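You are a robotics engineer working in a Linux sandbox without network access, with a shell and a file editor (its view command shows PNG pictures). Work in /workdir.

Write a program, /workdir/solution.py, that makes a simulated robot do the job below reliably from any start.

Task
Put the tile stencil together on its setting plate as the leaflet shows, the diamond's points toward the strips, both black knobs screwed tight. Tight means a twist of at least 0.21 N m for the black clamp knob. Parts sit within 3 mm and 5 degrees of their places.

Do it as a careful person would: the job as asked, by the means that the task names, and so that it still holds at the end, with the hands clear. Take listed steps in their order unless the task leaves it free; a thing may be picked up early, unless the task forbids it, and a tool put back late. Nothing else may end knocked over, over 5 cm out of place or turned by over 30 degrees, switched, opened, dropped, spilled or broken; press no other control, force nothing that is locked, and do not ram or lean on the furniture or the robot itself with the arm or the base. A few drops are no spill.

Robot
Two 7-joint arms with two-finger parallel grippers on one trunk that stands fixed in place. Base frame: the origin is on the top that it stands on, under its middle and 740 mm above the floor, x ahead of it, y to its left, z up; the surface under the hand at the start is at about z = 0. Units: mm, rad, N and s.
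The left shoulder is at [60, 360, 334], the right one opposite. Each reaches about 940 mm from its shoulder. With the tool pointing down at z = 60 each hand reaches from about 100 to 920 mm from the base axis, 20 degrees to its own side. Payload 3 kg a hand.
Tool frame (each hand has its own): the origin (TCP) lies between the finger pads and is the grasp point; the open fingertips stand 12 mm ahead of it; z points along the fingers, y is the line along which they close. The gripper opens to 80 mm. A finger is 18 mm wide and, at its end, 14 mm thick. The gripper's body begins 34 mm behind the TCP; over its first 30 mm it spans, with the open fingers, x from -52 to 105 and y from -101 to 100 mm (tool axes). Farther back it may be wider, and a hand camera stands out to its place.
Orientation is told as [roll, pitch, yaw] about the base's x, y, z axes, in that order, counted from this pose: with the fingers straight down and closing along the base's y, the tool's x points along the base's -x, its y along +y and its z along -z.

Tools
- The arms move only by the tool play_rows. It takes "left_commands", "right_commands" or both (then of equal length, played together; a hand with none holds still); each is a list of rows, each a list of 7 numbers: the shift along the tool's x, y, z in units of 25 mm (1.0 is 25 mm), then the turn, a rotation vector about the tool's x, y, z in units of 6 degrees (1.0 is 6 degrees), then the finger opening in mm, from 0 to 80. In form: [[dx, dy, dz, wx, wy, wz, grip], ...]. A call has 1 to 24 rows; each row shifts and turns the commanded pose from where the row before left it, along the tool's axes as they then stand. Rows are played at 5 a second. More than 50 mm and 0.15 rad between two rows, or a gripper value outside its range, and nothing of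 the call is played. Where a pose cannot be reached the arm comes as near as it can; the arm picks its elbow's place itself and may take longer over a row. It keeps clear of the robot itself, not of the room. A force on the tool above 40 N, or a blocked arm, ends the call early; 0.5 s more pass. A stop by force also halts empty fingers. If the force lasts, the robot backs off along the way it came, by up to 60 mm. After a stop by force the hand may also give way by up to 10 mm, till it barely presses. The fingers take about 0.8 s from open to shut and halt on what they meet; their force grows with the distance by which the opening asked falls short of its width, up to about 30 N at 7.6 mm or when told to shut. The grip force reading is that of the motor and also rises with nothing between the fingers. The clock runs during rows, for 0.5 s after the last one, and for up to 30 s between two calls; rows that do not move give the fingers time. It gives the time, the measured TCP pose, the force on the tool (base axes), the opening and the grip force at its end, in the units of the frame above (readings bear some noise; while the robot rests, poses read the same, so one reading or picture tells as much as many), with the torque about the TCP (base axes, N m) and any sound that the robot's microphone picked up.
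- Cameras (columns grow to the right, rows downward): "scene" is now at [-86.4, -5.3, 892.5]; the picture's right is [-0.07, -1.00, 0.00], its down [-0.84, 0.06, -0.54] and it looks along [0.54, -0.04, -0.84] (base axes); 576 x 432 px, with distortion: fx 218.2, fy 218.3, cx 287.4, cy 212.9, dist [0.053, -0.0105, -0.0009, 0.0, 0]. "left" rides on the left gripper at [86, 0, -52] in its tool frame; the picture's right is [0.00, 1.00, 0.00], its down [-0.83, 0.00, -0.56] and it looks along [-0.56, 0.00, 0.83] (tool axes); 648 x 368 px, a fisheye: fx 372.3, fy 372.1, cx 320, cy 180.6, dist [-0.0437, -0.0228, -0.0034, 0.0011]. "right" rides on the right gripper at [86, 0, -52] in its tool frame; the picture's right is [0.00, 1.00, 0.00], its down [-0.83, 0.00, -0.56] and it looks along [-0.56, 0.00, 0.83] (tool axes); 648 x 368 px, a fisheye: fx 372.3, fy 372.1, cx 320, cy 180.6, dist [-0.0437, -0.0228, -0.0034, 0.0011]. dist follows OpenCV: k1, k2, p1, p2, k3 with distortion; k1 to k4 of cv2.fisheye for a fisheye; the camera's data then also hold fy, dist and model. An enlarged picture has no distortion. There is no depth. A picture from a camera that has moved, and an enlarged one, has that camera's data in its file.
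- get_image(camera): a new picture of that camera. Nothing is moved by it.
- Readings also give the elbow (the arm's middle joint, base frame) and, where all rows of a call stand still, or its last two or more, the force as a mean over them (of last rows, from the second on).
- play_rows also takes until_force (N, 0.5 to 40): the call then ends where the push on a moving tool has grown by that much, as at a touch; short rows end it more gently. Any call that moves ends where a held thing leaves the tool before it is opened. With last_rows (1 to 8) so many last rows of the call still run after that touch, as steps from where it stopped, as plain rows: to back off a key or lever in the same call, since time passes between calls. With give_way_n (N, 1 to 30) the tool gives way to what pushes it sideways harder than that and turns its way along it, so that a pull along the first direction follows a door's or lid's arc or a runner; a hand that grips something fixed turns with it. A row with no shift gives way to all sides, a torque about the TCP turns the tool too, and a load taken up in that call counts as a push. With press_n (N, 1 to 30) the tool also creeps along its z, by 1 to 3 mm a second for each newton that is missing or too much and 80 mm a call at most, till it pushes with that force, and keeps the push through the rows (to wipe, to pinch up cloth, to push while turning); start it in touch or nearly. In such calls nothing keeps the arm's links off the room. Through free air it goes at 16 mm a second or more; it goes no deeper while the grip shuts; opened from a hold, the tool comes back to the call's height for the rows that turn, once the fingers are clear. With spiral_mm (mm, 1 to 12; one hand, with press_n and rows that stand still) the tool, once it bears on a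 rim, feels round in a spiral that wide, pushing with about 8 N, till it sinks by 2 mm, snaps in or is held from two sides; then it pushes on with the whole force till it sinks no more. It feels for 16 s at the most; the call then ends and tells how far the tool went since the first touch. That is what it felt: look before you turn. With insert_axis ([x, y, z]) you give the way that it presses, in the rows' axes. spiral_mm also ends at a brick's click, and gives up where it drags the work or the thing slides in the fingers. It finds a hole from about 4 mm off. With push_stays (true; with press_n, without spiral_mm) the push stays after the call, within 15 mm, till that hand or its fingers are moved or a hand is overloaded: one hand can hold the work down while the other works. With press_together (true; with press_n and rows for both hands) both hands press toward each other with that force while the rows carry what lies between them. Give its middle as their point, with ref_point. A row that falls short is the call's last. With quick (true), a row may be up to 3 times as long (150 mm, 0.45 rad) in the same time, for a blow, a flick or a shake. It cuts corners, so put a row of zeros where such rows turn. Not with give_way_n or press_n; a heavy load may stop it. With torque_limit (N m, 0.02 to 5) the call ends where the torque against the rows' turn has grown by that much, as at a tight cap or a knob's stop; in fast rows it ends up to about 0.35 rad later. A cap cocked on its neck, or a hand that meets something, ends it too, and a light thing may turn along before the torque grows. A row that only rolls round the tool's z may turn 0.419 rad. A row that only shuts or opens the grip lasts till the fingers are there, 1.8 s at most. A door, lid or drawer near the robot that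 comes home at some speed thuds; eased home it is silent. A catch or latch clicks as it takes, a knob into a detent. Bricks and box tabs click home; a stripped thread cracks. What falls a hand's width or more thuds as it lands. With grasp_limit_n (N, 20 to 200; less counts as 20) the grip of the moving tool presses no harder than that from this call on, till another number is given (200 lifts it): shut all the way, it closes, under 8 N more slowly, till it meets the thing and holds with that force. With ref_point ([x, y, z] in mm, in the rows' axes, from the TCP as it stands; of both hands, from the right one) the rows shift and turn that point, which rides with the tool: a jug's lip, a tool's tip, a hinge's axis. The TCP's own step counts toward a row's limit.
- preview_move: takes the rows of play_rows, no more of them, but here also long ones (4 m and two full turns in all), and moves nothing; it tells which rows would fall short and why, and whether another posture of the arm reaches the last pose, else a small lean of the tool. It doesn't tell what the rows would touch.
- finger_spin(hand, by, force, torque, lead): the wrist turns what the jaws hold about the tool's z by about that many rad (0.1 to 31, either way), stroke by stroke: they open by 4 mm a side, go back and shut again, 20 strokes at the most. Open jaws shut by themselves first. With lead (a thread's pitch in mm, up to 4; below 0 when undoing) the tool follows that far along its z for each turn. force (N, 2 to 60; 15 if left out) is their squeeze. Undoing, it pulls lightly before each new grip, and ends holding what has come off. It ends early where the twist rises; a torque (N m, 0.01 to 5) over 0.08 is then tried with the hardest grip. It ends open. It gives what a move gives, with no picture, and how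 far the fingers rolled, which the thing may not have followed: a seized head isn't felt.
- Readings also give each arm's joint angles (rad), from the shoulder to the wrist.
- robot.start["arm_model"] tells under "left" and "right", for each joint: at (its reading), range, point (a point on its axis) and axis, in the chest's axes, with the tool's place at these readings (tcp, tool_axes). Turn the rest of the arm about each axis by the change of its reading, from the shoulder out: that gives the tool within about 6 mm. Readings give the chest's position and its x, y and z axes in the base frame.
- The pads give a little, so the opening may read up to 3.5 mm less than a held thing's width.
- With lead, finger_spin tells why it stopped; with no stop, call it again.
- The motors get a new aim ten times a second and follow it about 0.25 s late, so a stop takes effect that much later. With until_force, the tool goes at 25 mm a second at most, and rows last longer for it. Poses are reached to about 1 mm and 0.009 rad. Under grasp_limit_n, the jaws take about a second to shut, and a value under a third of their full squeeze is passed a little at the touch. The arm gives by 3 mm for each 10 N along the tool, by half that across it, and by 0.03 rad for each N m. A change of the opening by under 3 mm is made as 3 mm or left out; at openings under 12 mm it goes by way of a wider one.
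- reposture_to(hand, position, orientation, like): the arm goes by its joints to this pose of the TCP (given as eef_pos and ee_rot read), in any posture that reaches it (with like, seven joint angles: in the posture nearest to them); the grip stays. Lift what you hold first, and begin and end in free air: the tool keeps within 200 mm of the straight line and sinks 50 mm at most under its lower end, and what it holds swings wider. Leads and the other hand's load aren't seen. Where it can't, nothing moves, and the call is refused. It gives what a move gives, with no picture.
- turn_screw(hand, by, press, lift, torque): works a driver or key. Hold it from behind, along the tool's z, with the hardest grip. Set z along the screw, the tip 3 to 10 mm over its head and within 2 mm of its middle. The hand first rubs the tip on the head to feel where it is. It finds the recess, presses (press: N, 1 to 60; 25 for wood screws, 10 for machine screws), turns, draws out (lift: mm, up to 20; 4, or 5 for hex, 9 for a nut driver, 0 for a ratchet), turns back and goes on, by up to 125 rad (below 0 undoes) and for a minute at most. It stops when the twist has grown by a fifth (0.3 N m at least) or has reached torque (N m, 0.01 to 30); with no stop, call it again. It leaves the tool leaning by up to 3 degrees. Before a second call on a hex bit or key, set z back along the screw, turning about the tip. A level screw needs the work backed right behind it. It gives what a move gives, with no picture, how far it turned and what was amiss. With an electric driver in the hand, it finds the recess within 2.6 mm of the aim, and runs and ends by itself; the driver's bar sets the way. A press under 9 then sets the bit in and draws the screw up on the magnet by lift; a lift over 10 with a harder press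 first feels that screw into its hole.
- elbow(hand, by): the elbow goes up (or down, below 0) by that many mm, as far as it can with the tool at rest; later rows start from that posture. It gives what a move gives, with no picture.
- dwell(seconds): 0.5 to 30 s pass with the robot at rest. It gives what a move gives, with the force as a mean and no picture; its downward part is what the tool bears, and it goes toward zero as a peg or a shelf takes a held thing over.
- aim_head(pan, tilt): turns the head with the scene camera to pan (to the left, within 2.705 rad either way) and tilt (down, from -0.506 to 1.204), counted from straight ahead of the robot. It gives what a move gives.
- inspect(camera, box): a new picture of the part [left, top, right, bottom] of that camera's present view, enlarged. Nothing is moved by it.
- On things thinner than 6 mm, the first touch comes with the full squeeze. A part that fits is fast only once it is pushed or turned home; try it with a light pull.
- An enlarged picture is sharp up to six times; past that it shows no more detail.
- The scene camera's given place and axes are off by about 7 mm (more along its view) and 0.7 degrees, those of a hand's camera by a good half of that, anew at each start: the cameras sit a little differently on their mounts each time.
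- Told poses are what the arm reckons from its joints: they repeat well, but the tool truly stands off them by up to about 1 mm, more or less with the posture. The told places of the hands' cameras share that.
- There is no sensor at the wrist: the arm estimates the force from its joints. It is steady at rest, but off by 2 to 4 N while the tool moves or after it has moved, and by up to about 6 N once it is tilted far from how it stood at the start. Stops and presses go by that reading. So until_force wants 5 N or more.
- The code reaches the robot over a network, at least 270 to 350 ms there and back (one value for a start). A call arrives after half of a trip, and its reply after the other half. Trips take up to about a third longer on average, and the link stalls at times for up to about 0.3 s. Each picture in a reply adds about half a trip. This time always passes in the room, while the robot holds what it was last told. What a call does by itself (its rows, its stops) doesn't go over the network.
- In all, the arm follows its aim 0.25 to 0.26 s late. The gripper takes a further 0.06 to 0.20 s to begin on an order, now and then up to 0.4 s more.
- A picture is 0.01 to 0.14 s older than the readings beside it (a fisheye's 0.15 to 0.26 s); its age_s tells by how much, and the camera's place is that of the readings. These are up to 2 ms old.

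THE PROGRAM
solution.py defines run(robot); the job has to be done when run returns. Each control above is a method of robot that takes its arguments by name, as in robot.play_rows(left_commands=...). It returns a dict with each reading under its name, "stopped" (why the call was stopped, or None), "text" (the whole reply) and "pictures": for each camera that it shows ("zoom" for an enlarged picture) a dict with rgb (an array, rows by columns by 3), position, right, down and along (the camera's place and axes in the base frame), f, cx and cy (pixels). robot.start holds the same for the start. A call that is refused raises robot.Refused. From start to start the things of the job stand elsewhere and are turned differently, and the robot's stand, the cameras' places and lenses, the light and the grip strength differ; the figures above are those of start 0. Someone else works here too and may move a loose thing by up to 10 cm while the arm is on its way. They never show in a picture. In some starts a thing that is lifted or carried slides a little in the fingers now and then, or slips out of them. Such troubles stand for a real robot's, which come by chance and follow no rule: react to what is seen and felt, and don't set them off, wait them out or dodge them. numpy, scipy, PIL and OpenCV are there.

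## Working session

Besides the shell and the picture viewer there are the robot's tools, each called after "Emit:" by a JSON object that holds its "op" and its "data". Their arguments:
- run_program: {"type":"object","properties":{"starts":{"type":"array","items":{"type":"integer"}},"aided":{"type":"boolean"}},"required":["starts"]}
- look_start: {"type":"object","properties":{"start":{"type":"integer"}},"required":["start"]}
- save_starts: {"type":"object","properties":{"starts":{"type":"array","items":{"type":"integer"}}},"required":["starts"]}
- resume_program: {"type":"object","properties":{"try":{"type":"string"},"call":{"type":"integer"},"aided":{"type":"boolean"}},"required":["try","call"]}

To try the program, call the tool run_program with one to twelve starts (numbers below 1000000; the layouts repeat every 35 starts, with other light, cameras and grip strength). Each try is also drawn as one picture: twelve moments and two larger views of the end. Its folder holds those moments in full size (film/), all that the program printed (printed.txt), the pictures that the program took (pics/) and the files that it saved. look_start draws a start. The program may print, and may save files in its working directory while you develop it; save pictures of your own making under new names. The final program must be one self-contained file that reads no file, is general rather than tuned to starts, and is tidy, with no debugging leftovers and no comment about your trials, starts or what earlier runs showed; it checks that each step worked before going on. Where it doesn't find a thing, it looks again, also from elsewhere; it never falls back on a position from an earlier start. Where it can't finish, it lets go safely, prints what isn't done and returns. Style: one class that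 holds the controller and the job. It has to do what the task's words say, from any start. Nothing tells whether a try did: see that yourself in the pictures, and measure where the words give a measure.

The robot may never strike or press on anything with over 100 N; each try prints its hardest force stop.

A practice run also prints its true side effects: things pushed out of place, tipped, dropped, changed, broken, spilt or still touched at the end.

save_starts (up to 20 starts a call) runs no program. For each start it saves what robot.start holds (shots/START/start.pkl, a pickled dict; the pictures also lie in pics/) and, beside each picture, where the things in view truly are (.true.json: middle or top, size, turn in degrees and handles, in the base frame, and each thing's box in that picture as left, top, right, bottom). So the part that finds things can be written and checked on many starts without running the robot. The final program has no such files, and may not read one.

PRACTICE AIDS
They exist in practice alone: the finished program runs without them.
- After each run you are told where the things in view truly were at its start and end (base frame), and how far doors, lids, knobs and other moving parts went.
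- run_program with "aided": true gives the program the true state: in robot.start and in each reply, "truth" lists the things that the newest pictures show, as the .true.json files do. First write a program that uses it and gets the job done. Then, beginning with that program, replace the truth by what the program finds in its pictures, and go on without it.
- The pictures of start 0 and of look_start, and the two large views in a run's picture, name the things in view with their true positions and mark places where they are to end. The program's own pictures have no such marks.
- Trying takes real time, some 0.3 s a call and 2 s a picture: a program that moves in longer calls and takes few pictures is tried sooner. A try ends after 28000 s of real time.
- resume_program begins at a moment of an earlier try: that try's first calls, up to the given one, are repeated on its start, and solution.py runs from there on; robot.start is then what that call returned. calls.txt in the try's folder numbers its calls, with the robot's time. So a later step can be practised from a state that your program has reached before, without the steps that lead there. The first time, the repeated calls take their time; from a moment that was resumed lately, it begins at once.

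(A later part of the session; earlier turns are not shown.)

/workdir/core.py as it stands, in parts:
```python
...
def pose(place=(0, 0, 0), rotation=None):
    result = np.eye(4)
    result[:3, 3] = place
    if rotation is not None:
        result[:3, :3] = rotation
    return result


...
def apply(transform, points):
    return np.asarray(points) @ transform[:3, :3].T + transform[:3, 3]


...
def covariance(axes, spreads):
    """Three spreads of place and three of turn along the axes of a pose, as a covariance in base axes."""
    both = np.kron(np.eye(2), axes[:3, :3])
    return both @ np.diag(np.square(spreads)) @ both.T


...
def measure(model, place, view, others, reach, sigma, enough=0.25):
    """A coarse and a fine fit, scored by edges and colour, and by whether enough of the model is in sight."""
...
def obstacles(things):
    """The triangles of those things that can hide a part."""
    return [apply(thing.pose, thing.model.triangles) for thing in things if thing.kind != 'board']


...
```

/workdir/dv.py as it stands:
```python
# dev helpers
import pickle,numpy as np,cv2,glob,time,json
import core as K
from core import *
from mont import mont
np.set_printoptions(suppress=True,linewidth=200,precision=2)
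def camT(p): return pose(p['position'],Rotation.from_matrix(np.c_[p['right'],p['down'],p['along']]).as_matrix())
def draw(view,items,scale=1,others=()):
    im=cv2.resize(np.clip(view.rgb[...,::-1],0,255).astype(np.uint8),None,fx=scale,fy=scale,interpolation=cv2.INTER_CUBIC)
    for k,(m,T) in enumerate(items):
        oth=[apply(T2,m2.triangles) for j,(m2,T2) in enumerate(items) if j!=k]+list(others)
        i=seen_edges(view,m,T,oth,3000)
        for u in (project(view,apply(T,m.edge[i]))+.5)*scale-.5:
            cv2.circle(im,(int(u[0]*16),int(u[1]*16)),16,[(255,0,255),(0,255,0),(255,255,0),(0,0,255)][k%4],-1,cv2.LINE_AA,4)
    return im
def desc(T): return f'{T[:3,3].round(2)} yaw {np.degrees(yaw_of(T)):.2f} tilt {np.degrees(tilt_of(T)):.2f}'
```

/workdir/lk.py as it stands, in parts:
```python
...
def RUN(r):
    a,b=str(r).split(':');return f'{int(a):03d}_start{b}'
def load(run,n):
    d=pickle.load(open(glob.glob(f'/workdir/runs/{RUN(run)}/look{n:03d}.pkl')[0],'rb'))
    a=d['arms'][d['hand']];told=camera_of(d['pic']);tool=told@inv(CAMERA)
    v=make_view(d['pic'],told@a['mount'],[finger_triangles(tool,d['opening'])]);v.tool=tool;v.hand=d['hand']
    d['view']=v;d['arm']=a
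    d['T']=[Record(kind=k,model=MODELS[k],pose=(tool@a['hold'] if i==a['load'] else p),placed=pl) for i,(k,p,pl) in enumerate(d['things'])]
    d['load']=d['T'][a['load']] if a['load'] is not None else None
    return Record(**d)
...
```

```bash
cd /workdir; cat src/70_plan.py; cat hooks.py; cat lk.py; cat t15.py
```

```text
    # ------------------------------------------------------------ planning

    def tool_cost(self, hand, tool, opening, things):
        """What it costs to bring the hand to a pose along its own axis; infinite where it cannot be done."""
        arm, room = self.arms[hand], self.trunk_gap(tool)
        joints = posture(arm, tool) if room > 0 else None
        if joints is None or solve(arm, backed(tool, 70), joints) is None:
            return np.inf
        ground, gap = self.gaps(tool, opening, things, RUN_UP)
        if min(ground, gap) < 0.8:
            return np.inf
        margin = np.minimum(joints - arm.limits[:, 0], arm.limits[:, 1] - joints)
        strain = np.maximum(0, 1 - margin / (0.3, 0.3, 0.3, 0.2, 0.3, 0.2, 0.6)).sum() + 2 * max(0, 1 - joints[3])
        return 2 / ground + 4 / gap + 2 * strain + 2 * max(0, 1 - room / 25) + abs(joints[2])

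    def cramp(self, hand, place):
        """What it costs to screw at a place so near the arm's base that the arm is folded up."""
        return 6 * ramp(norm(place[:2, 3] - self.arms[hand].points[0, :2]), 400, 320)

    def release_height(self, hand, part, tool, things):
        """The cost of bringing a held part down as far as the fingers can go, and its height over the seat then."""
        def is_free(height):
            return min(self.gaps(raised(tool, height), part.width + 2, things)) > 1.5

        low, high = 0.0, part.release
        if tilt_of(tool) < STEEP or not is_free(high):
            return np.inf, 0.0
        if is_free(low):
            high = low
        while high - low > 0.5:
            low, high = (low, (low + high) / 2) if is_free((low + high) / 2) else ((low + high) / 2, high)
        return self.tool_cost(hand, raised(tool, high + 3), part.width + 2, things), high

    def best_seating(self, hand, thing, grasp, seat, memory):
        """The best way to bring a part, held so, to its seat: the cost, its pose there and the height of release."""
        things, best = self.resting(thing), (np.inf, None, 0)
        for local in seat if can_seat(thing.kind, grasp) else ():
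            place = self.base_for(thing.kind).pose @ local
            key = hand, *np.rint((place @ grasp) * 20).flat
            if key not in memory:
                memory[key] = self.release_height(hand, PARTS[thing.kind], place @ grasp, things)
            cost, lift = memory[key]
            if thing.kind == 'frame':
                cost += 3 * abs(place[0, 0])
            if thing.kind == 'knob':
                cost += self.cramp(hand, place)
            if thing.kind in ('ring', 'knob'):
                cost += 0.2 * np.arccos(np.clip(-(place @ grasp)[0, 0], -1, 1))
            if cost < best[0]:
                best = cost, local, lift
        return best

    def free_spots(self, thing):
        """The places on the board, in easy reach, with the most room for a part."""
        board = self.thing('board')
        taken = [apply(t.pose, t.model.edge) for t in self.resting(thing) if t.kind != 'leaflet']
        places = [board.pose @ flat(x, y, BOARD_TOP) for x in range(-90, 121, 30) for y in range(-360, 361, 30)]
        places = [place for place in places
                  if min(norm(place[:2, 3] - arm.points[0, :2]) for arm in self.arms.values()) > 290
                  and np.abs(apply(inv(self.thing('plate').pose), place[:3, 3])).max() > 105]
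        spots = np.array(places)[:, :2, 3]
        room = cKDTree(np.concatenate(taken)[:, :2]).query(spots)[0] - thing.model.radius
        cost = 0.03 * norm(spots - thing.pose[:2, 3], axis=1) + 0.05 * np.abs(spots[:, 0] - board.pose[0, 3])
        return [places[i] for i in np.argsort(cost - np.minimum(room, 50))[:3]]

    def best_rest(self, hand, thing, grasp, memory):
        """The best way to put a part, held so, down within easy reach: the cost and the tool's pose."""
        things, opening, best = self.resting(thing), width_in(thing.kind, grasp) + 14, (np.inf, None)
        if id(thing) not in memory:
            memory[id(thing)] = self.free_spots(thing)
        level_pads = turn(Z * np.arctan2(grasp[0, 1], grasp[1, 1]))
        if 'strip' in thing.kind:
            up = unit(-grasp[:3, 2] * (0, 1, 1))
            up = turn(X * 0.33 * (up[2] < -0.5)) @ up   # upside down, it is left leaning, so that it falls flat
            level_pads = np.array([X, np.cross(up, X), up])
        rests = [(cost, turn(Y * side * np.radians(tilt)) @ level_pads)
                 for tilt, cost in PARTS[thing.kind].rests.items() for side in ((1, -1) if tilt else (1,))]
        rests.append((20, thing.pose[:3, :3]))
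        for (cost, stance), spot, yaw in itertools.product(rests, memory[id(thing)], np.arange(8) * np.pi / 4):
            if cost >= best[0]:
                break
            place = spot @ pose(rotation=turn(Z * yaw) @ stance)
            place = raised(place, BOARD_TOP - apply(place, thing.model.corners)[:, 2].min())
            tool = place @ grasp
            if tilt_of(tool) < STEEP:
                continue
            key = hand, 'rest', *np.rint(tool * 20).flat
            if key not in memory:
                drop = np.clip(2 - self.gaps(tool, opening, [])[0], 0, 4)
                memory[key] = drop + self.tool_cost(hand, raised(tool, drop), opening, things)
            cost += memory[key] + 3 * abs(place[0, 0] if 'strip' in thing.kind else place[0, 2] * (place[2, 2] < 0.7))
            if cost < best[0] and load_gap(thing.model, place, things) > 5:
                best = cost, tool
        return best

    def slides(self, thing, seat):
        """Level shifts that take a part, clear of the others, to where it can be picked up; lengthwise ones first."""
        things, start = [t for t in self.resting(thing) if t.kind != 'holder'], thing.pose
        room = min(2.0, load_gap(thing.model, start, things) - 1)
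        for eighth, distance in itertools.product((0, 4, 2, 6, 1, 3, 5, 7), (45, 70)):
            shift = turn(Z * (yaw_of(start) + eighth * np.pi / 4)) @ X * distance
            places = [pose(shift * share) @ start for share in np.linspace(0, 1, 12)]
            level = np.ptp([self.over_ground(apply(place, thing.model.centre)) for place in places]) < 1
            if level and all(load_gap(thing.model, place, things) > room for place in places):
                thing.pose = places[-1]
                takable = any(self.plans([thing], seat))
                thing.pose = start
                if takable:
                    yield pose(shift)

    def plans(self, things, seat):
        """Ways to fetch one of these parts toward a seat, the best first."""
        yield from self.ranked(things, seat, proper_grasps)
        yield from self.ranked(things, seat, makeshift_grasps)

    def ranked(self, things, seat, grasps):
        """Works out the cost of each grasp stage by stage, only as far as it may still be the best."""
        queue, memory = [], {}
        for thing in things:
            for grasp, cost in grasps(thing):
                tool = thing.pose @ grasp
                for hand, arm in self.arms.items() if tilt_of(tool) > STEEP else ():
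                    distance, angle = apart(arm.at, tool)
                    effort = 3.0 if arm.parked else min(1.0, distance / 150 + angle) + 0.1 * angle
                    plan = Record(thing=thing, hand=hand, grasp=grasp, tool=tool, stage='take')
                    queue.append((cost + effort + np.pi - tilt_of(tool), len(queue), plan))
        heapq.heapify(queue)
        while queue:
            cost, order, plan = heapq.heappop(queue)
            if plan.stage == 'take':
                opening = width_in(plan.thing.kind, plan.grasp) + STRADDLE
                extra = self.tool_cost(plan.hand, plan.tool, opening, self.resting())
                extra += 3 * sum(hand == plan.hand and alike(tool, plan.tool, 8, 0.2) for hand, tool in self.tried)
                plan.stage = 'seat' if grasps is proper_grasps else 'ready'
            elif plan.stage == 'seat':
                extra = self.best_seating(plan.hand, plan.thing, plan.grasp, seat, memory)[0]
                plan.stage, extra = ('ready', extra) if extra < np.inf else ('rest', 12)
            elif plan.stage == 'rest':
                extra = self.best_rest(plan.hand, plan.thing, plan.grasp, memory)[0]
                plan.stage = 'ready'
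            else:
                extra = np.inf
                yield plan
            if extra < np.inf:
                heapq.heappush(queue, (cost + extra, order, plan))
# dev only: logs what the job does to log.txt and keeps its pictures with the world state
import core as K, numpy as np, pickle, time, functools, traceback, copy, os
from core import *
np.set_printoptions(suppress=True,linewidth=200,precision=2)
LOG=None;DEPTH=[0];JOB=[None];N=[0]
def log(*a):
    global LOG
    if LOG is None: LOG=open('log.txt','a')
    c=JOB[0].state['clock'] if JOB[0] is not None and hasattr(JOB[0],'state') else 0
    print(f'{c:6.1f}','  '*DEPTH[0]+' '.join(str(x) for x in a),file=LOG,flush=True)
def D(T): return f'({T[0,3]:.1f},{T[1,3]:.1f},{T[2,3]:.1f} y{np.degrees(yaw_of(T)):.1f} t{np.degrees(tilt_of(T)):.1f})'
def short(x):
    if isinstance(x,np.ndarray) and x.shape==(4,4): return D(x)
    if isinstance(x,Record):
        if hasattr(x,'model'): return x.kind+D(x.pose)
        if hasattr(x,'grasp'): return f'plan[{x.hand} {short(x.thing)} tool{D(x.tool)} grasp{D(x.grasp)}]'
        if hasattr(x,'score'): return f'score {x.score:.2f} '+(D(x.pose) if x.pose is not None else '')
        if hasattr(x,'there'): return f'there {x.there} h{x.height:.1f} tw{np.degrees(x.twist):.1f}'
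        if hasattr(x,'rgb'): return f'view{getattr(x,"n","")}'
        return 'R'
    if isinstance(x,(list,tuple)): return '['+(','.join(short(y) for y in x) if len(x)<3 else f'{len(x)}..'+short(x[-1]))+']'
    if isinstance(x,float): return f'{x:.2f}'
    return str(x)
def wrap(name,after=None,enter=False,quiet=False):
    f=getattr(K.StencilJob,name,None)
    if f is None: return
    @functools.wraps(f)
    def g(self,*a,**k):
        JOB[0]=self;ALL.clear();t=time.process_time();args=' '.join(short(x) for x in a)
        if enter: log(name,args);DEPTH[0]+=1
        try: r=f(self,*a,**k)
        except Exception as e:
            if enter: DEPTH[0]-=1
            log(name,'RAISED',repr(e));raise
        if enter: DEPTH[0]-=1
        t=time.process_time()-t
        x=after(self,r,*a) if after else ''
        if quiet: return r
        if not enter or r is not None or x: log('=' if enter else '',name,'' if enter else args,'->',short(r),x or '',f'[{t:.1f}s]' if t>1 else '')
        return r
    setattr(K.StencilJob,name,g)
class Spy:
    def __init__(s,r): s._r=r;s.start=r.start;s.Refused=r.Refused;s.calls=0;s.pic=None;s.truth=None
    def __getattr__(s,n):
        f=getattr(s._r,n)
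        def g(**k):
            s.calls+=1
            try: r=f(**k)
            except s.Refused as e: log('#',s.calls,n,'REFUSED',e);raise
            if r.get('pictures'): s.pic=r['pictures'];s.truth=r.get('truth')
            if n=='preview_move' and 'every row' not in r['text']: log('#',s.calls,'preview',r['text'][:170])
            elif r.get('stopped') or n=='finger_spin': log('#',s.calls,n,str(r.get('stopped'))[:110],'|',r['text'].split('clock')[0][:500].replace('\n',' ') if n=='finger_spin' else '',[(k,v) for k,v in r.items() if not k.startswith(('left_','right_','chest','head')) and k not in('text','pictures','clock','stopped','truth')] if n=='finger_spin' else '')
            elif r.get('sound') or 'sound' in r['text']: log('#',s.calls,n,[l for l in r['text'].split('\n') if 'sound' in l])
            return r
        return g
def snapshot(j): return dict(things=[(t.kind,t.pose.copy(),t.seat is not None) for t in j.things],arms={h:dict(mount=a.mount,hold=a.hold,first_hold=a.first_hold,load=next((i for i,t in enumerate(j.things) if t is a.load),None),grip=a.grip,parked=a.parked,at=a.at) for h,a in j.arms.items()},scene_fix=j.scene_fix)
def after_look(j,v,hand):
    N[0]+=1;v.n=N[0]
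    pickle.dump(dict(snapshot(j),hand=hand,pic=j.robot.pic[hand],opening=j.state[hand+'_opening'],truth=j.robot.truth,call=j.robot.calls),open(f'look{N[0]:03d}.pkl','wb'))
    return f'call {j.robot.calls} tool{D(v.tool)} q{j.joints(hand)} F{j.state[hand+"_ft_force"]}'
def install():
    for n in ('find_bench','examine','approach','take','put_down','insert','screw','install','hand_over','press_home','search','survey','tighten','confirm','review','line_up','drag_clear','skim'): wrap(n,enter=True)
    wrap('calibrate',lambda j,r,h:f'mount {j.arms[h].mount[:3,3]} {turn_of(j.arms[h].mount)*1000} plate {D(j.thing("plate").pose)}',True)
    wrap('take_stock',lambda j,r,v:'; '.join(short(t) for t in j.things))
    wrap('look',after_look)
    wrap('travel');wrap('observe',lambda j,r,t,*a:short(t));wrap('sightings',lambda j,r,t,*a:short(r[0])+f' sh{r[0].share:.2f}');wrap('locate',lambda j,r,t,*a:short(t)+TW[0]+truth_of(j,t),True);wrap('feel',lambda j,r,h,*a:f'at{D(j.arms[h].at)} F{j.state[h+"_ft_force"]}');wrap('set_grip');wrap('reposture',quiet=True);wrap('feel_round',lambda j,r,h,*a:j.state['text'].split('clock')[0][:300]);wrap('gauge_strip',lambda j,r,h:f'hold{D(j.arms[h].hold)} {LAST[0]}');wrap('measure_in_seat',lambda j,r,*a:'scores '+' '.join(f'{x.score:.2f}' for x in ALL)+f' sh{r.share:.2f}')
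    wrap('measure_hold',lambda j,r,h,v:f'hold{D(j.arms[h].hold)} world{D(j.arms[h].load.pose)} {LAST[0]}')
    wrap('measure_base',lambda j,r,b,*a:short(b)+' '+LAST[0])
    m=K.measure
    def measure(*a,**k):
        r=m(*a,**k);ALL.append(r);b=max(ALL,key=lambda r:r.score);LAST[0]=f'n{len(ALL)} met {b.met:.2f} col {b.colour:.2f} sh {b.share:.2f}';return r
    K.measure=measure
    m2=K.measure_twice
    def measure_twice(*a):
        r=m2(*a);log('measure_twice',short(r));return r
    K.measure_twice=measure_twice
NAME={'setting plate':'plate','stencil frame':'frame','brass ring':'ring','copper diamond':'diamond','stencil handle':'handle','black clamp knob':'knob'}
TW=['']
def truth_of(j,t):
    tr=[x for x in j.robot.truth or [] if NAME.get(x['name'],x['name'])==t.kind]
    if not tr: return ''
    x=min(tr,key=lambda x:norm(x['centre']-centre_of(t)));return f" TRUE err {norm(x['centre']-centre_of(t)):.1f} y{x['yaw']:.0f} t{x['tilt']}"
LAST=[''];ALL=[]
def gauge(j):
    for knob in [t for t in j.things if t.kind=='knob' and t.seat]:
        home=knob.pose;hand=min(HANDS,key=lambda h:j.cramp(h,home));arm=j.arms[hand]
        j.feel(hand,j.reach_over(hand,knob,[tool_at(home[:3,3]+Z*KNOB_TOP,y) for y in np.radians(sorted(ROUND,key=lambda a:min(a,360-a)))],45.,0))
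        j.set_grip(hand,0.);out=[];m0=j.state[hand+'_moment'][2]
        for i in range(22):
            j.robot.get_image(camera=hand);x=min((x for x in j.robot.truth if 'knob' in x['name']),key=lambda x:norm(x['centre']-home[:3,3]))
            m=j.state[hand+'_moment'][2]-m0;out.append(f"{m:.2f}@{x['yaw']:.0f}")
            if abs(m)>.7: break
            j.play(hand,[arm.at@flat(0,0,0,.012)],rest=3)
        log('## GAUGE',*out);j.withdraw(hand,45.)
    for h in HANDS: j.park(h)
def run(robot):
    install();t=time.process_time()
    try:
        import provoke;provoke.install(robot);K.run(Spy(robot))
        if provoke.CONF.get('gauge'): gauge(JOB[0])
    except Exception: log(traceback.format_exc());print(traceback.format_exc()[-400:])
    log('cpu',time.process_time()-t)
# view logged looks: python3 lk.py run out cols scale n...
from dv import *
import sys
def RUN(r):
    a,b=str(r).split(':');return f'{int(a):03d}_start{b}'
def load(run,n):
    d=pickle.load(open(glob.glob(f'/workdir/runs/{RUN(run)}/look{n:03d}.pkl')[0],'rb'))
    a=d['arms'][d['hand']];told=camera_of(d['pic']);tool=told@inv(CAMERA)
    v=make_view(d['pic'],told@a['mount'],[finger_triangles(tool,d['opening'])]);v.tool=tool;v.hand=d['hand']
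    d['view']=v;d['arm']=a
    d['T']=[Record(kind=k,model=MODELS[k],pose=(tool@a['hold'] if i==a['load'] else p),placed=pl) for i,(k,p,pl) in enumerate(d['things'])]
    d['load']=d['T'][a['load']] if a['load'] is not None else None
    return Record(**d)
if __name__=='__main__':
    run,out,cols,scale=sys.argv[1],sys.argv[2],int(sys.argv[3]),float(sys.argv[4]);ims=[]
    for n in sys.argv[5:]:
        over=n.endswith('o');d=load(run,int(n.rstrip('o')))
        im=draw(d.view,[(t.model,t.pose) for t in d.T if t.kind not in('board','leaflet')] if over else [],scale,d.view.blockers)
        if not over: im=cv2.resize(d.pic['rgb'][...,::-1],None,fx=scale,fy=scale,interpolation=cv2.INTER_AREA if scale<1 else cv2.INTER_CUBIC)
        cv2.putText(im,n,(4,14),0,.5,(255,255,255),1);ims.append(im)
    while len(ims)%cols: ims.append(ims[0]*0)
    cv2.imwrite(f'v/{out}.png',np.vstack([np.hstack(ims[i:i+cols]) for i in range(0,len(ims),cols)]))
# replays a logged look: measure_twice on two looks / plans for a part
from lk import *
from hooks import short
def job(d):
    st=pickle.load(open('shots/0/start.pkl','rb'));j=StencilJob(Record(start=st))
    for k,p,pl in d.things:
        t=new_thing(k,p);j.things.append(t)
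        if pl: t.seat=min(j.open_seats(k),key=lambda s:apart(j.base_for(k).pose@s[0],p)[0])
    for h in HANDS: j.arms[h].parked=True;j.arms[h].at=forward(j.arms[h],READY)[0];j.state[h+'_joint angles']=READY
    return j
if __name__=='__main__':
    a,b=load('16:36',34),load('16:36',35);j=job(b);th=j.loose('brass strip')[0];t=time.time()
    pl=[f.pose for v in (a.view,b.view) for f in j.sightings(th,v,60)[:2]]
    r=measure_twice(th.model,pl,[a.view,b.view],triangles_in(t for t in j.resting(th) if t.kind!='board'));print(short(r),apply(r.pose,th.model.centre),time.time()-t)
    for run,kind in (('16:36','copper strip'),('16:39','brass strip'),('15:59','copper strip')):
        n=len(glob.glob(f'runs/{RUN(run)}/look*.pkl'));d=load(run,n);j=job(d)
        th=max(j.loose(kind),key=lambda t:tilt_of(t.pose));th.pose=j.settled(kind,j.sightings(th,d.view,25)[0].pose,d.view.eye,2.5);t=time.time()
        for p in itertools.islice(j.plans([th],j.open_seats(kind)[0]),3): print(short(p),round(time.time()-t,1))
```

```bash
cd /workdir; grep -n "call 18[0-9]\|view3[6-9]\|view4[0-9]\|view50" runs/023_start76/log.txt | head -30 | cut -c1-200; awk 'NR>=1' runs/023_start76/log.txt | grep -n "" | sed -n '/view36/,/view43/p' | cut -c1-220 | head -80
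```

```text
170: 292.5      look left -> view36 call 156 tool(316.2,-84.5,149.5 y90.1 t180.0) q[ 0.61  0.21  0.43  2.35 -0.15  0.6  -0.41] F[0.3, -1.0, -0.1] 
171: 292.5     locate brass strip(386.1,-118.9,14.1 y-89.6 t0.2) view36
172: 292.5        sightings brass strip(386.1,-118.9,14.1 y-89.6 t0.2) view36 25 -> [13..score 0.00 ] score 0.79 (385.2,-119.1,13.2 y-89.4 t0.1) sh0.98 [1.5s]
181: 302.0      look left -> view37 call 162 tool(385.0,-116.3,33.8 y90.7 t179.7) q[ 0.67  0.62  0.27  2.08 -0.34  0.48 -0.36] F[-0.4, -0.8, 0.9] 
183: 305.0      look left -> view38 call 164 tool(384.9,-116.1,83.1 y90.7 t179.8) q[ 0.63  0.51  0.33  2.11 -0.29  0.57 -0.39] F[-0.7, -1.0, -2.0] 
184: 305.0      measure_hold left view38 -> None hold(-3.4,0.6,21.6 y179.9 t179.8) world(385.5,-119.5,61.5 y-89.2 t0.3) n1 met 0.40 col 0.87 sh 0.60 
188: 308.8        look left -> view39 call 167 tool(379.3,162.5,82.7 y82.6 t179.5) q[ 0.15  0.1   0.37  2.8  -0.14  0.25 -1.05] F[0.3, -0.8, -1.4] 
189: 308.8        measure_hold left view39 -> None hold(-3.6,0.4,21.6 y-179.8 t179.2) world(379.3,158.8,61.1 y-97.7 t0.5) n1 met 0.53 col 0.78 sh 0.60 
190: 308.8        measure_base frame(355.0,162.0,18.8 y82.5 t0.1) view39 -> True frame(354.8,162.0,18.7 y82.5 t0.1) n1 met 0.73 col 0.88 sh 0.65 
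191: 311.3        look left -> view40 call 169 tool(378.2,162.5,65.1 y82.6 t179.2) q[ 0.2   0.17  0.29  2.79 -0.28  0.18 -0.94] F[-0.4, -0.3, 0.4] 
192: 311.3        measure_hold left view40 -> None hold(-3.2,0.4,21.6 y-179.9 t179.7) world(378.5,159.2,43.5 y-97.5 t0.6) n1 met 0.40 col 0.71 sh 0.60 
193: 311.3        measure_base frame(354.8,162.0,18.7 y82.5 t0.1) view40 -> True frame(355.0,162.1,18.8 y82.5 t0.1) n1 met 0.74 col 0.90 sh 0.61 
194: 313.7        look left -> view41 call 171 tool(377.9,162.8,65.0 y82.6 t179.6) q[ 0.19  0.17  0.3   2.79 -0.26  0.19 -0.96] F[0.0, 0.1, -0.8] 
195: 313.7        measure_hold left view41 -> None hold(-3.8,0.4,21.6 y-179.9 t179.7) world(377.9,158.8,43.4 y-97.5 t0.1) n1 met 0.41 col 0.70 sh 0.61 
196: 313.7        measure_base frame(355.0,162.1,18.8 y82.5 t0.1) view41 -> True frame(354.7,162.1,18.8 y82.6 t0.1) n1 met 0.73 col 0.89 sh 0.61 
197: 316.2        look left -> view42 call 173 tool(379.1,162.8,64.9 y82.6 t179.6) q[ 0.18  0.17  0.3   2.78 -0.26  0.2  -0.96] F[0.2, -0.5, -1.3] 
198: 316.2        measure_hold left view42 -> None hold(-3.4,0.4,21.6 y-180.0 t179.7) world(379.2,159.2,43.2 y-97.4 t0.1) n1 met 0.42 col 0.69 sh 0.60 
199: 316.2        measure_base frame(354.7,162.1,18.8 y82.6 t0.1) view42 -> True frame(355.0,161.9,18.7 y82.5 t0.1) n1 met 0.74 col 0.90 sh 0.62 
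205: 323.0        look left -> view43 call 178 tool(377.0,161.9,81.9 y82.5 t179.7) q[ 0.12  0.1   0.39  2.8  -0.14  0.25 -1.05] F[0.4, 0.1, -0.2] 
206: 323.0        measure_hold left view43 -> None hold(-3.6,0.1,21.6 y-179.9 t178.6) world(376.6,158.2,60.3 y-97.6 t1.5) n1 met 0.63 col 0.78 sh 0.58 
207: 323.0        measure_base frame(355.0,161.9,18.7 y82.5 t0.1) view43 -> True frame(354.9,162.0,18.8 y82.6 t0.1) n1 met 0.73 col 0.91 sh 0.68 
208: 325.4        look left -> view44 call 180 tool(378.9,162.6,65.1 y82.6 t178.7) q[ 0.18  0.17  0.3   2.79 -0.31  0.18 -0.92] F[-0.5, -0.8, 0.1] 
209: 325.4        measure_hold left view44 -> None hold(-3.8,0.1,21.6 y-179.9 t178.8) world(379.0,158.7,43.5 y-97.5 t0.1) n1 met 0.47 col 0.75 sh 0.60 
210: 325.4        measure_base frame(354.9,162.0,18.8 y82.6 t0.1) view44 -> True frame(355.2,162.1,18.8 y82.6 t0.1) n1 met 0.74 col 0.89 sh 0.62 
218: 338.6        look left -> view45 call 186 tool(378.0,162.2,81.9 y82.6 t178.6) q[ 0.14  0.1   0.37  2.81 -0.18  0.22 -1.01] F[-0.4, 0.1, 1.3] 
219: 338.6        measure_hold left view45 -> None hold(-3.7,-0.0,21.6 y-179.9 t178.5) world(378.0,158.3,60.3 y-97.5 t0.3) n1 met 0.62 col 0.80 sh 0.58 
220: 338.6        measure_base frame(355.2,162.1,18.8 y82.6 t0.1) view45 -> True frame(354.8,161.8,18.9 y82.7 t0.1) n1 met 0.74 col 0.88 sh 0.65 
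221: 341.0        look left -> view46 call 188 tool(378.5,162.5,65.1 y83.1 t178.6) q[ 0.19  0.17  0.29  2.79 -0.31  0.17 -0.91] F[-0.2, 0.1, -0.3] 
222: 341.0        measure_hold left view46 -> None hold(-3.6,0.1,21.6 y-180.0 t178.7) world(378.7,158.7,43.5 y-96.9 t0.2) n1 met 0.49 col 0.76 sh 0.60 
223: 341.0        measure_base frame(354.8,161.8,18.9 y82.7 t0.1) view46 -> True frame(354.9,161.7,18.7 y82.7 t0.1) n1 met 0.74 col 0.92 sh 0.61 
170: 292.5      look left -> view36 call 156 tool(316.2,-84.5,149.5 y90.1 t180.0) q[ 0.61  0.21  0.43  2.35 -0.15  0.6  -0.41] F[0.3, -1.0, -0.1] 
171: 292.5     locate brass strip(386.1,-118.9,14.1 y-89.6 t0.2) view36
172: 292.5        sightings brass strip(386.1,-118.9,14.1 y-89.6 t0.2) view36 25 -> [13..score 0.00 ] score 0.79 (385.2,-119.1,13.2 y-89.4 t0.1) sh0.98 [1.5s]
173: 292.5     = locate  -> None brass strip(385.5,-119.8,12.2 y-89.4 t0.1) TRUE err 0.9 y90 t0 [1.5s]
174: 292.5   = examine  -> brass strip(385.5,-119.8,12.2 y-89.4 t0.1)  [1.6s]
175: 292.5   approach brass strip(385.5,-119.8,12.2 y-89.4 t0.1) [(0.0,-24.0,0.0 y0.0 t0.0),(0.0,-24.0,0.0 y180.0 t0.0)]
176: 296.7      travel left (385.5,-115.8,78.7 y90.6 t179.9) [(385.5,-115.8,33.7 y90.6 t179.9),(385.5,-115.8,88.7 y90.6 t179.9)] -> True  
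177: 296.7   = approach  -> plan[left brass strip(385.5,-119.8,12.2 y-89.4 t0.1) tool(385.5,-115.8,33.7 y90.6 t179.9) grasp(-4.0,0.0,21.5 y180.0 t180.0)]  
178: 296.7   take plan[left brass strip(385.5,-119.8,12.2 y-89.4 t0.1) tool(385.5,-115.8,33.7 y90.6 t179.9) grasp(-4.0,0.0,21.5 y180.0 t180.0)]
179: 300.4      feel left (385.5,-115.8,33.7 y90.6 t179.9) -> 0.50 at(385.5,-115.8,33.7 y90.6 t179.9) F[0.0, -0.8, 0.7] 
180: 302.0      set_grip left 0.00 -> 2.40  
181: 302.0      look left -> view37 call 162 tool(385.0,-116.3,33.8 y90.7 t179.7) q[ 0.67  0.62  0.27  2.08 -0.34  0.48 -0.36] F[-0.4, -0.8, 0.9] 
182: 302.0      gauge_strip left -> None hold(-3.6,-0.1,21.6 y179.9 t179.7) n1 met 0.61 col 0.99 sh 0.60 
183: 305.0      look left -> view38 call 164 tool(384.9,-116.1,83.1 y90.7 t179.8) q[ 0.63  0.51  0.33  2.11 -0.29  0.57 -0.39] F[-0.7, -1.0, -2.0] 
184: 305.0      measure_hold left view38 -> None hold(-3.4,0.6,21.6 y179.9 t179.8) world(385.5,-119.5,61.5 y-89.2 t0.3) n1 met 0.40 col 0.87 sh 0.60 
185: 305.0   insert left [(0.0,-24.0,0.0 y0.0 t0.0),(0.0,-24.0,0.0 y180.0 t0.0)]
186: 308.8      travel left (378.6,162.4,82.5 y82.4 t179.7) [(378.6,162.4,40.5 y82.4 t179.7)] -> True  
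187: 308.8     line_up left (0.0,-24.0,0.0 y180.0 t0.0)
188: 308.8        look left -> view39 call 167 tool(379.3,162.5,82.7 y82.6 t179.5) q[ 0.15  0.1   0.37  2.8  -0.14  0.25 -1.05] F[0.3, -0.8, -1.4] 
189: 308.8        measure_hold left view39 -> None hold(-3.6,0.4,21.6 y-179.8 t179.2) world(379.3,158.8,61.1 y-97.7 t0.5) n1 met 0.53 col 0.78 sh 0.60 
190: 308.8        measure_base frame(355.0,162.0,18.8 y82.5 t0.1) view39 -> True frame(354.8,162.0,18.7 y82.5 t0.1) n1 met 0.73 col 0.88 sh 0.65 
191: 311.3        look left -> view40 call 169 tool(378.2,162.5,65.1 y82.6 t179.2) q[ 0.2   0.17  0.29  2.79 -0.28  0.18 -0.94] F[-0.4, -0.3, 0.4] 
192: 311.3        measure_hold left view40 -> None hold(-3.2,0.4,21.6 y-179.9 t179.7) world(378.5,159.2,43.5 y-97.5 t0.6) n1 met 0.40 col 0.71 sh 0.60 
193: 311.3        measure_base frame(354.8,162.0,18.7 y82.5 t0.1) view40 -> True frame(355.0,162.1,18.8 y82.5 t0.1) n1 met 0.74 col 0.90 sh 0.61 
194: 313.7        look left -> view41 call 171 tool(377.9,162.8,65.0 y82.6 t179.6) q[ 0.19  0.17  0.3   2.79 -0.26  0.19 -0.96] F[0.0, 0.1, -0.8] 
195: 313.7        measure_hold left view41 -> None hold(-3.8,0.4,21.6 y-179.9 t179.7) world(377.9,158.8,43.4 y-97.5 t0.1) n1 met 0.41 col 0.70 sh 0.61 
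196: 313.7        measure_base frame(355.0,162.1,18.8 y82.5 t0.1) view41 -> True frame(354.7,162.1,18.8 y82.6 t0.1) n1 met 0.73 col 0.89 sh 0.61 
197: 316.2        look left -> view42 call 173 tool(379.1,162.8,64.9 y82.6 t179.6) q[ 0.18  0.17  0.3   2.78 -0.26  0.2  -0.96] F[0.2, -0.5, -1.3] 
198: 316.2        measure_hold left view42 -> None hold(-3.4,0.4,21.6 y-180.0 t179.7) world(379.2,159.2,43.2 y-97.4 t0.1) n1 met 0.42 col 0.69 sh 0.60 
199: 316.2        measure_base frame(354.7,162.1,18.8 y82.6 t0.1) view42 -> True frame(355.0,161.9,18.7 y82.5 t0.1) n1 met 0.74 col 0.90 sh 0.62 
200: 316.2     = line_up  -> True  
201: 316.2     # 174 play_rows stopped in row 7 (left hand): the force on the tool changed by as much as was asked; the commanded pose now li |  
202: 318.9      feel left (378.8,162.3,40.3 y82.5 t179.7) -> 9.20 at(380.2,162.6,49.4 y82.6 t179.6) F[0.0, 0.9, -1.6] 
203: 323.0      travel left (378.8,162.3,82.3 y82.5 t179.7) [(378.8,162.3,40.3 y82.5 t179.7)] -> True  
204: 323.0     line_up left (0.0,-24.0,0.0 y180.0 t0.0)
205: 323.0        look left -> view43 call 178 tool(377.0,161.9,81.9 y82.5 t179.7) q[ 0.12  0.1   0.39  2.8  -0.14  0.25 -1.05] F[0.4, 0.1, -0.2] 
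```

```bash
cd /workdir; cat > t24.py <<'E'
from lk import *
for n in range(36,54):
    d=load('23:76',n)
    tr=[x for x in d.truth or [] if x['name']=='brass strip']
    print(n,d.call,'tool',d.view.tool[:3,3].round(1),'open',d.opening,[(np.round(x['centre'],1).tolist(),x['yaw'],x['tilt']) for x in tr])
E
python3 t24.py; sed -n 200,260p runs/023_start76/log.txt | grep -v "measure_base\|look left" | cut -c1-260
```

```text
36 156 tool [316.2 -84.5 149.5] open 79.7 [([386.0, -119.0, 23.0], 90.0, 0), ([332.0, 165.0, 29.0], -98.0, 0)]
37 162 tool [ 385.  -116.3   33.8] open 2.4 [([385.0, -119.0, 23.0], 91.0, 1), ([332.0, 165.0, 29.0], -98.0, 0)]
38 164 tool [ 384.9 -116.1   83.1] open 2.2 [([386.0, -119.0, 63.0], 91.0, 1), ([332.0, 165.0, 29.0], -98.0, 0)]
39 167 tool [379.3 162.5  82.7] open 2.2 [([380.0, 159.0, 63.0], 83.0, 1), ([332.0, 165.0, 29.0], -98.0, 0)]
40 169 tool [378.2 162.5  65.1] open 2.2 [([379.0, 160.0, 45.0], 83.0, 2), ([332.0, 165.0, 29.0], -98.0, 0)]
41 171 tool [377.9 162.8  65. ] open 2.2 [([379.0, 160.0, 45.0], 83.0, 1), ([332.0, 165.0, 29.0], -98.0, 0)]
42 173 tool [379.1 162.8  64.9] open 2.2 [([380.0, 160.0, 45.0], 83.0, 1), ([332.0, 165.0, 29.0], -98.0, 0)]
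43 178 tool [377.  161.9  81.9] open 2.2 [([377.0, 159.0, 62.0], 83.0, 1), ([332.0, 165.0, 29.0], -98.0, 0)]
44 180 tool [378.9 162.6  65.1] open 2.2 [([379.0, 160.0, 45.0], 83.0, 1), ([332.0, 165.0, 29.0], -98.0, 0)]
45 186 tool [378.  162.2  81.9] open 2.2 [([379.0, 159.0, 63.0], 83.0, 1), ([332.0, 166.0, 29.0], -97.0, 0)]
46 188 tool [378.5 162.5  65.1] open 2.2 [([379.0, 159.0, 46.0], 83.0, 1), ([332.0, 166.0, 29.0], -97.0, 0)]
47 190 tool [378.7 162.6  64.9] open 2.2 [([379.0, 160.0, 46.0], 83.0, 1), ([332.0, 166.0, 29.0], -97.0, 0)]
48 196 tool [377.5 162.   82.1] open 2.2 [([378.0, 159.0, 63.0], 83.0, 1), ([332.0, 166.0, 29.0], -97.0, 0)]
49 198 tool [377.8 163.2  64.8] open 2.2 [([379.0, 160.0, 46.0], 83.0, 1), ([332.0, 166.0, 29.0], -97.0, 0)]
50 200 tool [378.6 163.7  64.4] open 2.2 [([379.0, 161.0, 46.0], 83.0, 1), ([332.0, 166.0, 29.0], -97.0, 0)]
51 214 tool [ 314.3 -114.9  156.8] open 79.9 [([384.0, -150.0, 23.0], 90.0, 0), ([332.0, 166.0, 29.0], -97.0, 0)]
52 220 tool [ 383.3 -147.2   34.1] open 2.4 [([384.0, -150.0, 23.0], 90.0, 1), ([332.0, 166.0, 29.0], -97.0, 0)]
53 222 tool [ 382.7 -147.    83.4] open 2.4 [([383.0, -150.0, 72.0], 90.0, 0), ([332.0, 166.0, 29.0], -97.0, 0)]
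 316.2     = line_up  -> True  
 316.2     # 174 play_rows stopped in row 7 (left hand): the force on the tool changed by as much as was asked; the commanded pose now li |  
 318.9      feel left (378.8,162.3,40.3 y82.5 t179.7) -> 9.20 at(380.2,162.6,49.4 y82.6 t179.6) F[0.0, 0.9, -1.6] 
 323.0      travel left (378.8,162.3,82.3 y82.5 t179.7) [(378.8,162.3,40.3 y82.5 t179.7)] -> True  
 323.0     line_up left (0.0,-24.0,0.0 y180.0 t0.0)
 323.0        measure_hold left view43 -> None hold(-3.6,0.1,21.6 y-179.9 t178.6) world(376.6,158.2,60.3 y-97.6 t1.5) n1 met 0.63 col 0.78 sh 0.58 
 325.4        measure_hold left view44 -> None hold(-3.8,0.1,21.6 y-179.9 t178.8) world(379.0,158.7,43.5 y-97.5 t0.1) n1 met 0.47 col 0.75 sh 0.60 
 325.4     = line_up  -> True  
 325.4     # 181 play_rows stopped in row 7 (left hand): the force on the tool changed by as much as was asked; the commanded pose now li |  
 328.2      feel left (378.9,163.0,40.4 y82.7 t178.8) -> 9.03 at(380.0,163.5,49.3 y82.6 t178.8) F[0.1, 0.1, 0.2] 
 328.2     # 182 play_rows stopped in row 5 (left hand): it sank and bears again, or is held from two sides; the commanded pose is now th |  
 334.4      feel_round left (378.9,163.0,40.4 y82.7 t178.8) -> 8.04  
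 338.6      travel left (378.9,163.0,82.4 y82.7 t178.8) [(378.9,163.0,40.4 y82.7 t178.8)] -> True  
 338.6     line_up left (0.0,-24.0,0.0 y180.0 t0.0)
 338.6        measure_hold left view45 -> None hold(-3.7,-0.0,21.6 y-179.9 t178.5) world(378.0,158.3,60.3 y-97.5 t0.3) n1 met 0.62 col 0.80 sh 0.58 
 341.0        measure_hold left view46 -> None hold(-3.6,0.1,21.6 y-180.0 t178.7) world(378.7,158.7,43.5 y-96.9 t0.2) n1 met 0.49 col 0.76 sh 0.60 
 343.4        measure_hold left view47 -> None hold(-3.4,0.1,21.6 y-179.9 t178.7) world(378.8,159.1,43.3 y-97.4 t0.3) n1 met 0.49 col 0.78 sh 0.60 
 343.4     = line_up  -> True  
 343.4     # 191 play_rows stopped in row 7 (left hand): the force on the tool changed by as much as was asked; the commanded pose now li |  
 346.2      feel left (378.8,162.5,40.3 y82.8 t178.7) -> 8.12 at(379.7,162.9,48.4 y82.6 t178.6) F[0.0, -0.1, -0.3] 
 346.2     # 192 play_rows stopped in row 5 (left hand): it sank and bears again, or is held from two sides; the commanded pose is now th |  
 351.5      feel_round left (378.8,162.5,40.3 y82.8 t178.7) -> 7.76  
 355.7      travel left (378.8,162.5,82.3 y82.8 t178.7) [(378.8,162.5,40.3 y82.8 t178.7)] -> True  
 355.7     line_up left (0.0,-24.0,0.0 y180.0 t0.0)
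 355.7        measure_hold left view48 -> None hold(-3.3,0.0,21.6 y-180.0 t178.5) world(377.6,158.7,60.5 y-97.2 t0.2) n1 met 0.63 col 0.77 sh 0.60 
 358.1        measure_hold left view49 -> None hold(-3.3,0.0,21.6 y180.0 t178.8) world(378.0,159.8,43.2 y-97.4 t0.4) n1 met 0.49 col 0.73 sh 0.60 
 360.5        measure_hold left view50 -> None hold(-3.7,0.1,21.6 y179.9 t178.9) world(378.6,159.9,42.8 y-97.3 t0.2) n1 met 0.48 col 0.72 sh 0.60 
 360.5     = line_up  -> True  
 360.5     # 201 play_rows stopped in row 7 (left hand): the force on the tool changed by as much as was asked; the commanded pose now li |  
 363.3      feel left (378.7,164.0,40.4 y82.5 t178.9) -> 7.64 at(379.8,165.0,47.9 y82.6 t178.9) F[0.4, 0.3, 0.3] 
 363.3     # 202 play_rows stopped in row 5 (left hand): it sank and bears again, or is held from two sides; the commanded pose is now th |  
 369.3      feel_round left (378.7,164.0,40.4 y82.5 t178.9) -> 7.29  
 371.1   insert RAISED RuntimeError('the brass strip would not go in')
 371.1 install RAISED RuntimeError('the brass strip would not go in')
 373.0 put_down left
 376.6    travel left (384.0,-146.0,58.7 y90.1 t179.9) [(384.0,-146.0,33.7 y90.1 t179.9)] -> True  
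 376.6   # 207 play_rows stopped in row 6 (left hand): the force on the tool changed by as much as was asked; the commanded pose now li |  
 378.7    feel left (384.0,-146.0,28.7 y90.1 t179.9) 6.00 -> 14.16 at(384.4,-146.4,42.8 y90.0 t179.9) F[-0.4, -0.1, 1.2] 
 380.3    set_grip left 15.20 -> 15.10  
 383.6  set_grip left 15.10 -> 15.10  
 385.6 install brass strip [(0.0,-24.0,0.0 y0.0 t0.0),(0.0,-24.0,0.0 y180.0 t0.0)]
 385.6   examine brass strip [(0.0,-24.0,0.0 y0.0 t0.0),(0.0,-24.0,0.0 y180.0 t0.0)]
 387.9      travel left (314.5,-115.3,157.2 y90.1 t180.0) -> True  
 387.9     locate brass strip(384.5,-150.1,21.2 y-89.9 t0.0) view51
```

```bash
cd /workdir; cat > t24.py <<'E'
from lk import *
import sys
def probe(run,n):
    d=load(run,n)
    if d.load is None or 'strip' not in d.load.kind or not d.truth: return
    tr=min((x for x in d.truth if x['name']==d.load.kind),key=lambda x:norm(x['centre']-d.view.tool[:3,3]),default=None)
    if tr is None: return
    first=d.arm['first_hold']
    if first is None: first=d.arm['hold']
    true=apply(inv(d.view.tool),np.array(tr['centre'],float))-apply(first,d.load.model.centre)
    others=obstacles(t for t in d.T if t is not d.load);out=[]
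    for z in (0,3,6,9):
        place=d.view.tool@pose(Z*z)@first
        sigma = covariance(place, (0.6, 0.5, 0.1, 0.008, 0.001, 0.008))
        r=measure(d.load.model,place,d.view,others,1.5,sigma);out.append(f'{r.met:.2f}/{r.colour:.2f}')
    print(run,n,d.load.kind[:3],true.round(0),*out,flush=True)
for run in sys.argv[1:]:
    for n in range(15,len(glob.glob(f'runs/{RUN(run)}/look*.pkl'))+1): probe(run,n)
E
export OMP_NUM_THREADS=1 OPENBLAS_NUM_THREADS=1; timeout 500 python3 t24.py 23:76 23:77 23:75; python3 lk.py 23:76 a 2 1 37o 38o 42o 43o
```

```text
23:76 26 bra [ 1.  1. -0.] 0.63/0.99 0.55/0.94 0.46/0.95 0.35/0.96
23:76 27 bra [ 2.  1. -0.] 0.58/0.96 0.53/0.95 0.44/0.96 0.34/0.97
23:76 28 bra [ 1.  0. -0.] 0.63/0.73 0.59/0.75 0.49/0.78 0.39/0.76
23:76 29 bra [1. 1. 0.] 0.60/0.75 0.56/0.77 0.47/0.81 0.39/0.80
23:76 30 bra [1. 1. 1.] 0.59/0.77 0.54/0.78 0.45/0.82 0.38/0.81
23:76 31 bra [1. 1. 1.] 0.62/0.74 0.55/0.76 0.44/0.76 0.38/0.72
23:76 32 bra [2. 1. 0.] 0.61/0.75 0.53/0.78 0.44/0.76 0.41/0.76
23:76 33 bra [2. 1. 1.] 0.61/0.75 0.54/0.76 0.45/0.77 0.42/0.77
23:76 37 bra [2. 0. 1.] 0.63/0.99 0.51/0.97 0.43/0.99 0.36/0.98
23:76 38 bra [1. 1. 9.] 0.40/0.87 0.48/0.91 0.49/0.94 0.56/0.97
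23:76 39 bra [0. 1. 9.] 0.53/0.78 0.54/0.67 0.59/0.66 0.64/0.71
23:76 40 bra [ 1.  1. 10.] 0.40/0.71 0.45/0.70 0.50/0.68 0.59/0.76
23:76 41 bra [1. 1. 9.] 0.41/0.70 0.47/0.72 0.51/0.69 0.56/0.77
23:76 42 bra [1. 1. 9.] 0.42/0.69 0.47/0.72 0.51/0.69 0.57/0.78
23:76 43 bra [1. 0. 9.] 0.63/0.78 0.64/0.78 0.63/0.73 0.65/0.76
23:76 44 bra [ 1.  0. 10.] 0.47/0.75 0.51/0.74 0.54/0.72 0.57/0.81
23:76 45 bra [1. 1. 8.] 0.62/0.80 0.63/0.79 0.63/0.72 0.60/0.76
23:76 46 bra [0. 0. 9.] 0.49/0.76 0.52/0.78 0.53/0.75 0.52/0.81
23:76 47 bra [1. 0. 8.] 0.49/0.78 0.52/0.76 0.54/0.75 0.53/0.81
23:76 48 bra [1. 0. 9.] 0.63/0.77 0.65/0.76 0.65/0.76 0.59/0.76
23:76 49 bra [1. 1. 8.] 0.49/0.73 0.53/0.77 0.57/0.81 0.53/0.83
23:76 50 bra [1. 0. 8.] 0.48/0.72 0.53/0.75 0.56/0.79 0.52/0.83
23:76 52 bra [1. 1. 0.] 0.68/0.99 0.57/0.97 0.45/0.98 0.38/0.98
23:76 53 bra [0. 0. 0.] 0.61/0.97 0.54/0.95 0.47/0.95 0.37/0.95
23:76 54 bra [0. 0. 0.] 0.67/0.73 0.61/0.73 0.50/0.75 0.40/0.76
23:76 55 bra [1. 1. 0.] 0.63/0.74 0.55/0.75 0.46/0.79 0.40/0.78
23:76 56 bra [1. 1. 0.] 0.61/0.74 0.53/0.75 0.46/0.79 0.39/0.78
23:76 59 cop [-0.  1.  1.] 0.56/0.92 0.56/0.93 0.56/0.94 0.56/0.94
23:76 60 cop [1. 1. 1.] 0.63/0.95 0.60/0.97 0.57/0.99 0.53/1.00
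23:76 61 cop [-1.  1.  1.] 0.62/0.81 0.59/0.88 0.59/0.88 0.46/0.89
23:76 62 cop [-1.  1.  1.] 0.61/0.82 0.60/0.90 0.57/0.89 0.48/0.91
23:76 63 cop [0. 1. 0.] 0.60/0.83 0.57/0.91 0.52/0.88 0.54/0.97
23:76 64 cop [-0.  1.  0.] 0.62/0.84 0.59/0.90 0.57/0.87 0.52/0.89
23:76 65 cop [0. 1. 0.] 0.64/0.82 0.61/0.89 0.59/0.89 0.47/0.91
23:76 68 cop [-1. -1.  0.] 0.78/0.94 0.76/0.99 0.78/0.97 0.77/0.99
23:76 69 cop [-1. -1. -0.] 0.75/0.98 0.72/0.98 0.65/0.94 0.61/0.93
23:76 70 cop [-0.  1.  0.] 0.75/0.89 0.72/0.93 0.65/0.93 0.62/0.89
23:76 71 cop [-0.  1. -0.] 0.74/0.88 0.72/0.92 0.66/0.91 0.64/0.89
23:76 72 cop [-1.  1. -1.] 0.71/0.89 0.69/0.93 0.61/0.92 0.61/0.89
23:76 73 cop [-0.  1.  0.] 0.72/0.89 0.72/0.93 0.65/0.94 0.64/0.90
23:76 74 cop [-0.  1.  0.] 0.73/0.89 0.72/0.92 0.66/0.92 0.64/0.90
23:77 23 bra [-0.  1.  1.] 0.78/0.99 0.63/1.00 0.47/0.98 0.35/0.96
23:77 24 bra [-0.  1.  1.] 0.66/0.99 0.56/1.00 0.42/0.99 0.31/0.97
23:77 25 bra [-1.  0.  0.] 0.72/0.87 0.63/0.94 0.49/0.92 0.39/0.91
23:77 26 bra [0. 0. 1.] 0.68/0.87 0.59/0.93 0.47/0.88 0.40/0.91
23:77 27 bra [0. 0. 0.] 0.69/0.87 0.60/0.92 0.50/0.93 0.37/0.93
23:77 31 bra [-0.  1. -1.] 0.72/0.99 0.58/1.00 0.41/1.00 0.32/0.99
23:77 32 bra [-1.  0.  1.] 0.65/0.99 0.56/1.00 0.37/0.97 0.30/0.98
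23:77 33 bra [-1.  1. -0.] 0.72/0.87 0.64/0.91 0.47/0.86 0.39/0.89
23:77 34 bra [-1. -0.  0.] 0.68/0.88 0.60/0.93 0.48/0.89 0.40/0.92
23:77 35 bra [-1. -0.  0.] 0.68/0.88 0.60/0.93 0.45/0.91 0.38/0.93
23:77 36 bra [-1.  0.  0.] 0.68/0.88 0.60/0.93 0.47/0.89 0.38/0.92
23:77 39 cop [-1.  0.  1.] 0.79/0.98 0.65/0.94 0.57/0.98 0.47/0.98
23:77 40 cop [-0.  0.  0.] 0.73/1.00 0.64/0.99 0.50/0.98 0.43/0.98
23:77 41 cop [-0. -1.  1.] 0.77/0.98 0.71/0.97 0.55/0.93 0.44/0.91
23:77 42 cop [-1. -1.  1.] 0.74/0.98 0.68/0.97 0.57/0.95 0.46/0.93
23:77 43 cop [-0. -1.  0.] 0.73/0.98 0.68/0.96 0.55/0.92 0.49/0.93
23:77 44 cop [-0. -1.  0.] 0.77/0.99 0.71/0.98 0.53/0.94 0.44/0.93
23:77 45 cop [-1. -1.  1.] 0.74/0.99 0.66/0.93 0.59/0.94 0.49/0.93
23:77 48 cop [-1.  1.  0.] 0.80/1.00 0.72/1.00 0.51/0.98 0.43/0.98
23:77 49 cop [-0.  0.  0.] 0.71/1.00 0.65/0.98 0.48/0.98 0.40/0.98
23:77 50 cop [ 0.  1. -0.] 0.80/0.96 0.77/0.95 0.63/0.94 0.53/0.93
23:77 51 cop [0. 1. 1.] 0.79/0.97 0.74/0.96 0.60/0.95 0.52/0.93
23:75 24 bra [1. 1. 1.] 0.74/1.00 0.59/1.00 0.46/1.00 0.38/1.00
23:75 25 bra [-0.  0.  0.] 0.61/0.99 0.49/1.00 0.37/0.99 0.29/0.99
23:75 26 bra [-0.  0. -0.] 0.66/0.95 0.56/0.97 0.41/0.94 0.36/0.95
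23:75 27 bra [0. 0. 0.] 0.62/0.97 0.52/0.96 0.40/0.95 0.36/0.94
23:75 28 bra [ 0.  0. -0.] 0.63/0.97 0.52/0.97 0.39/0.97 0.35/0.95
23:75 29 bra [ 0. -0. -0.] 0.61/0.97 0.52/0.97 0.38/0.95 0.33/0.95
23:75 33 bra [-0.  0. -1.] 0.62/0.99 0.50/0.98 0.35/0.98 0.32/0.97
23:75 34 bra [ 0.  1. -0.] 0.66/1.00 0.50/0.99 0.38/1.00 0.26/0.99
23:75 35 bra [0. 0. 1.] 0.70/0.96 0.57/0.98 0.46/0.98 0.34/0.97
23:75 36 bra [1. 0. 1.] 0.71/0.97 0.57/0.97 0.43/0.98 0.36/0.98
23:75 37 bra [0. 0. 1.] 0.71/0.97 0.57/0.97 0.44/0.98 0.34/0.97
23:75 40 cop [2. 0. 0.] 0.76/1.00 0.69/1.00 0.54/1.00 0.46/1.00
23:75 41 cop [1. 0. 0.] 0.70/1.00 0.62/1.00 0.48/1.00 0.43/0.99
23:75 42 cop [ 1.  0. -1.] 0.73/0.99 0.67/0.99 0.53/1.00 0.45/0.96
23:75 43 cop [ 1. -0. -0.] 0.69/1.00 0.64/1.00 0.51/0.99 0.44/0.98
23:75 46 cop [ 0. -0.  1.] 0.79/1.00 0.70/1.00 0.51/0.99 0.47/0.99
23:75 47 cop [1. 1. 1.] 0.68/1.00 0.58/0.99 0.43/0.99 0.37/0.97
23:75 48 cop [-0.  0. -0.] 0.80/1.00 0.69/1.00 0.49/0.97 0.41/0.93
23:75 49 cop [-1.  0.  0.] 0.76/0.99 0.62/0.99 0.46/0.95 0.43/0.95
23:75 50 cop [-0. -0.  0.] 0.78/1.00 0.68/1.00 0.50/0.95 0.42/0.95
23:75 51 cop [ 1. -0. -0.] 0.77/1.00 0.70/0.99 0.55/0.98 0.42/0.94
23:75 52 cop [ 0. -1. -1.] 0.74/1.00 0.63/1.00 0.53/0.98 0.44/0.96
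```

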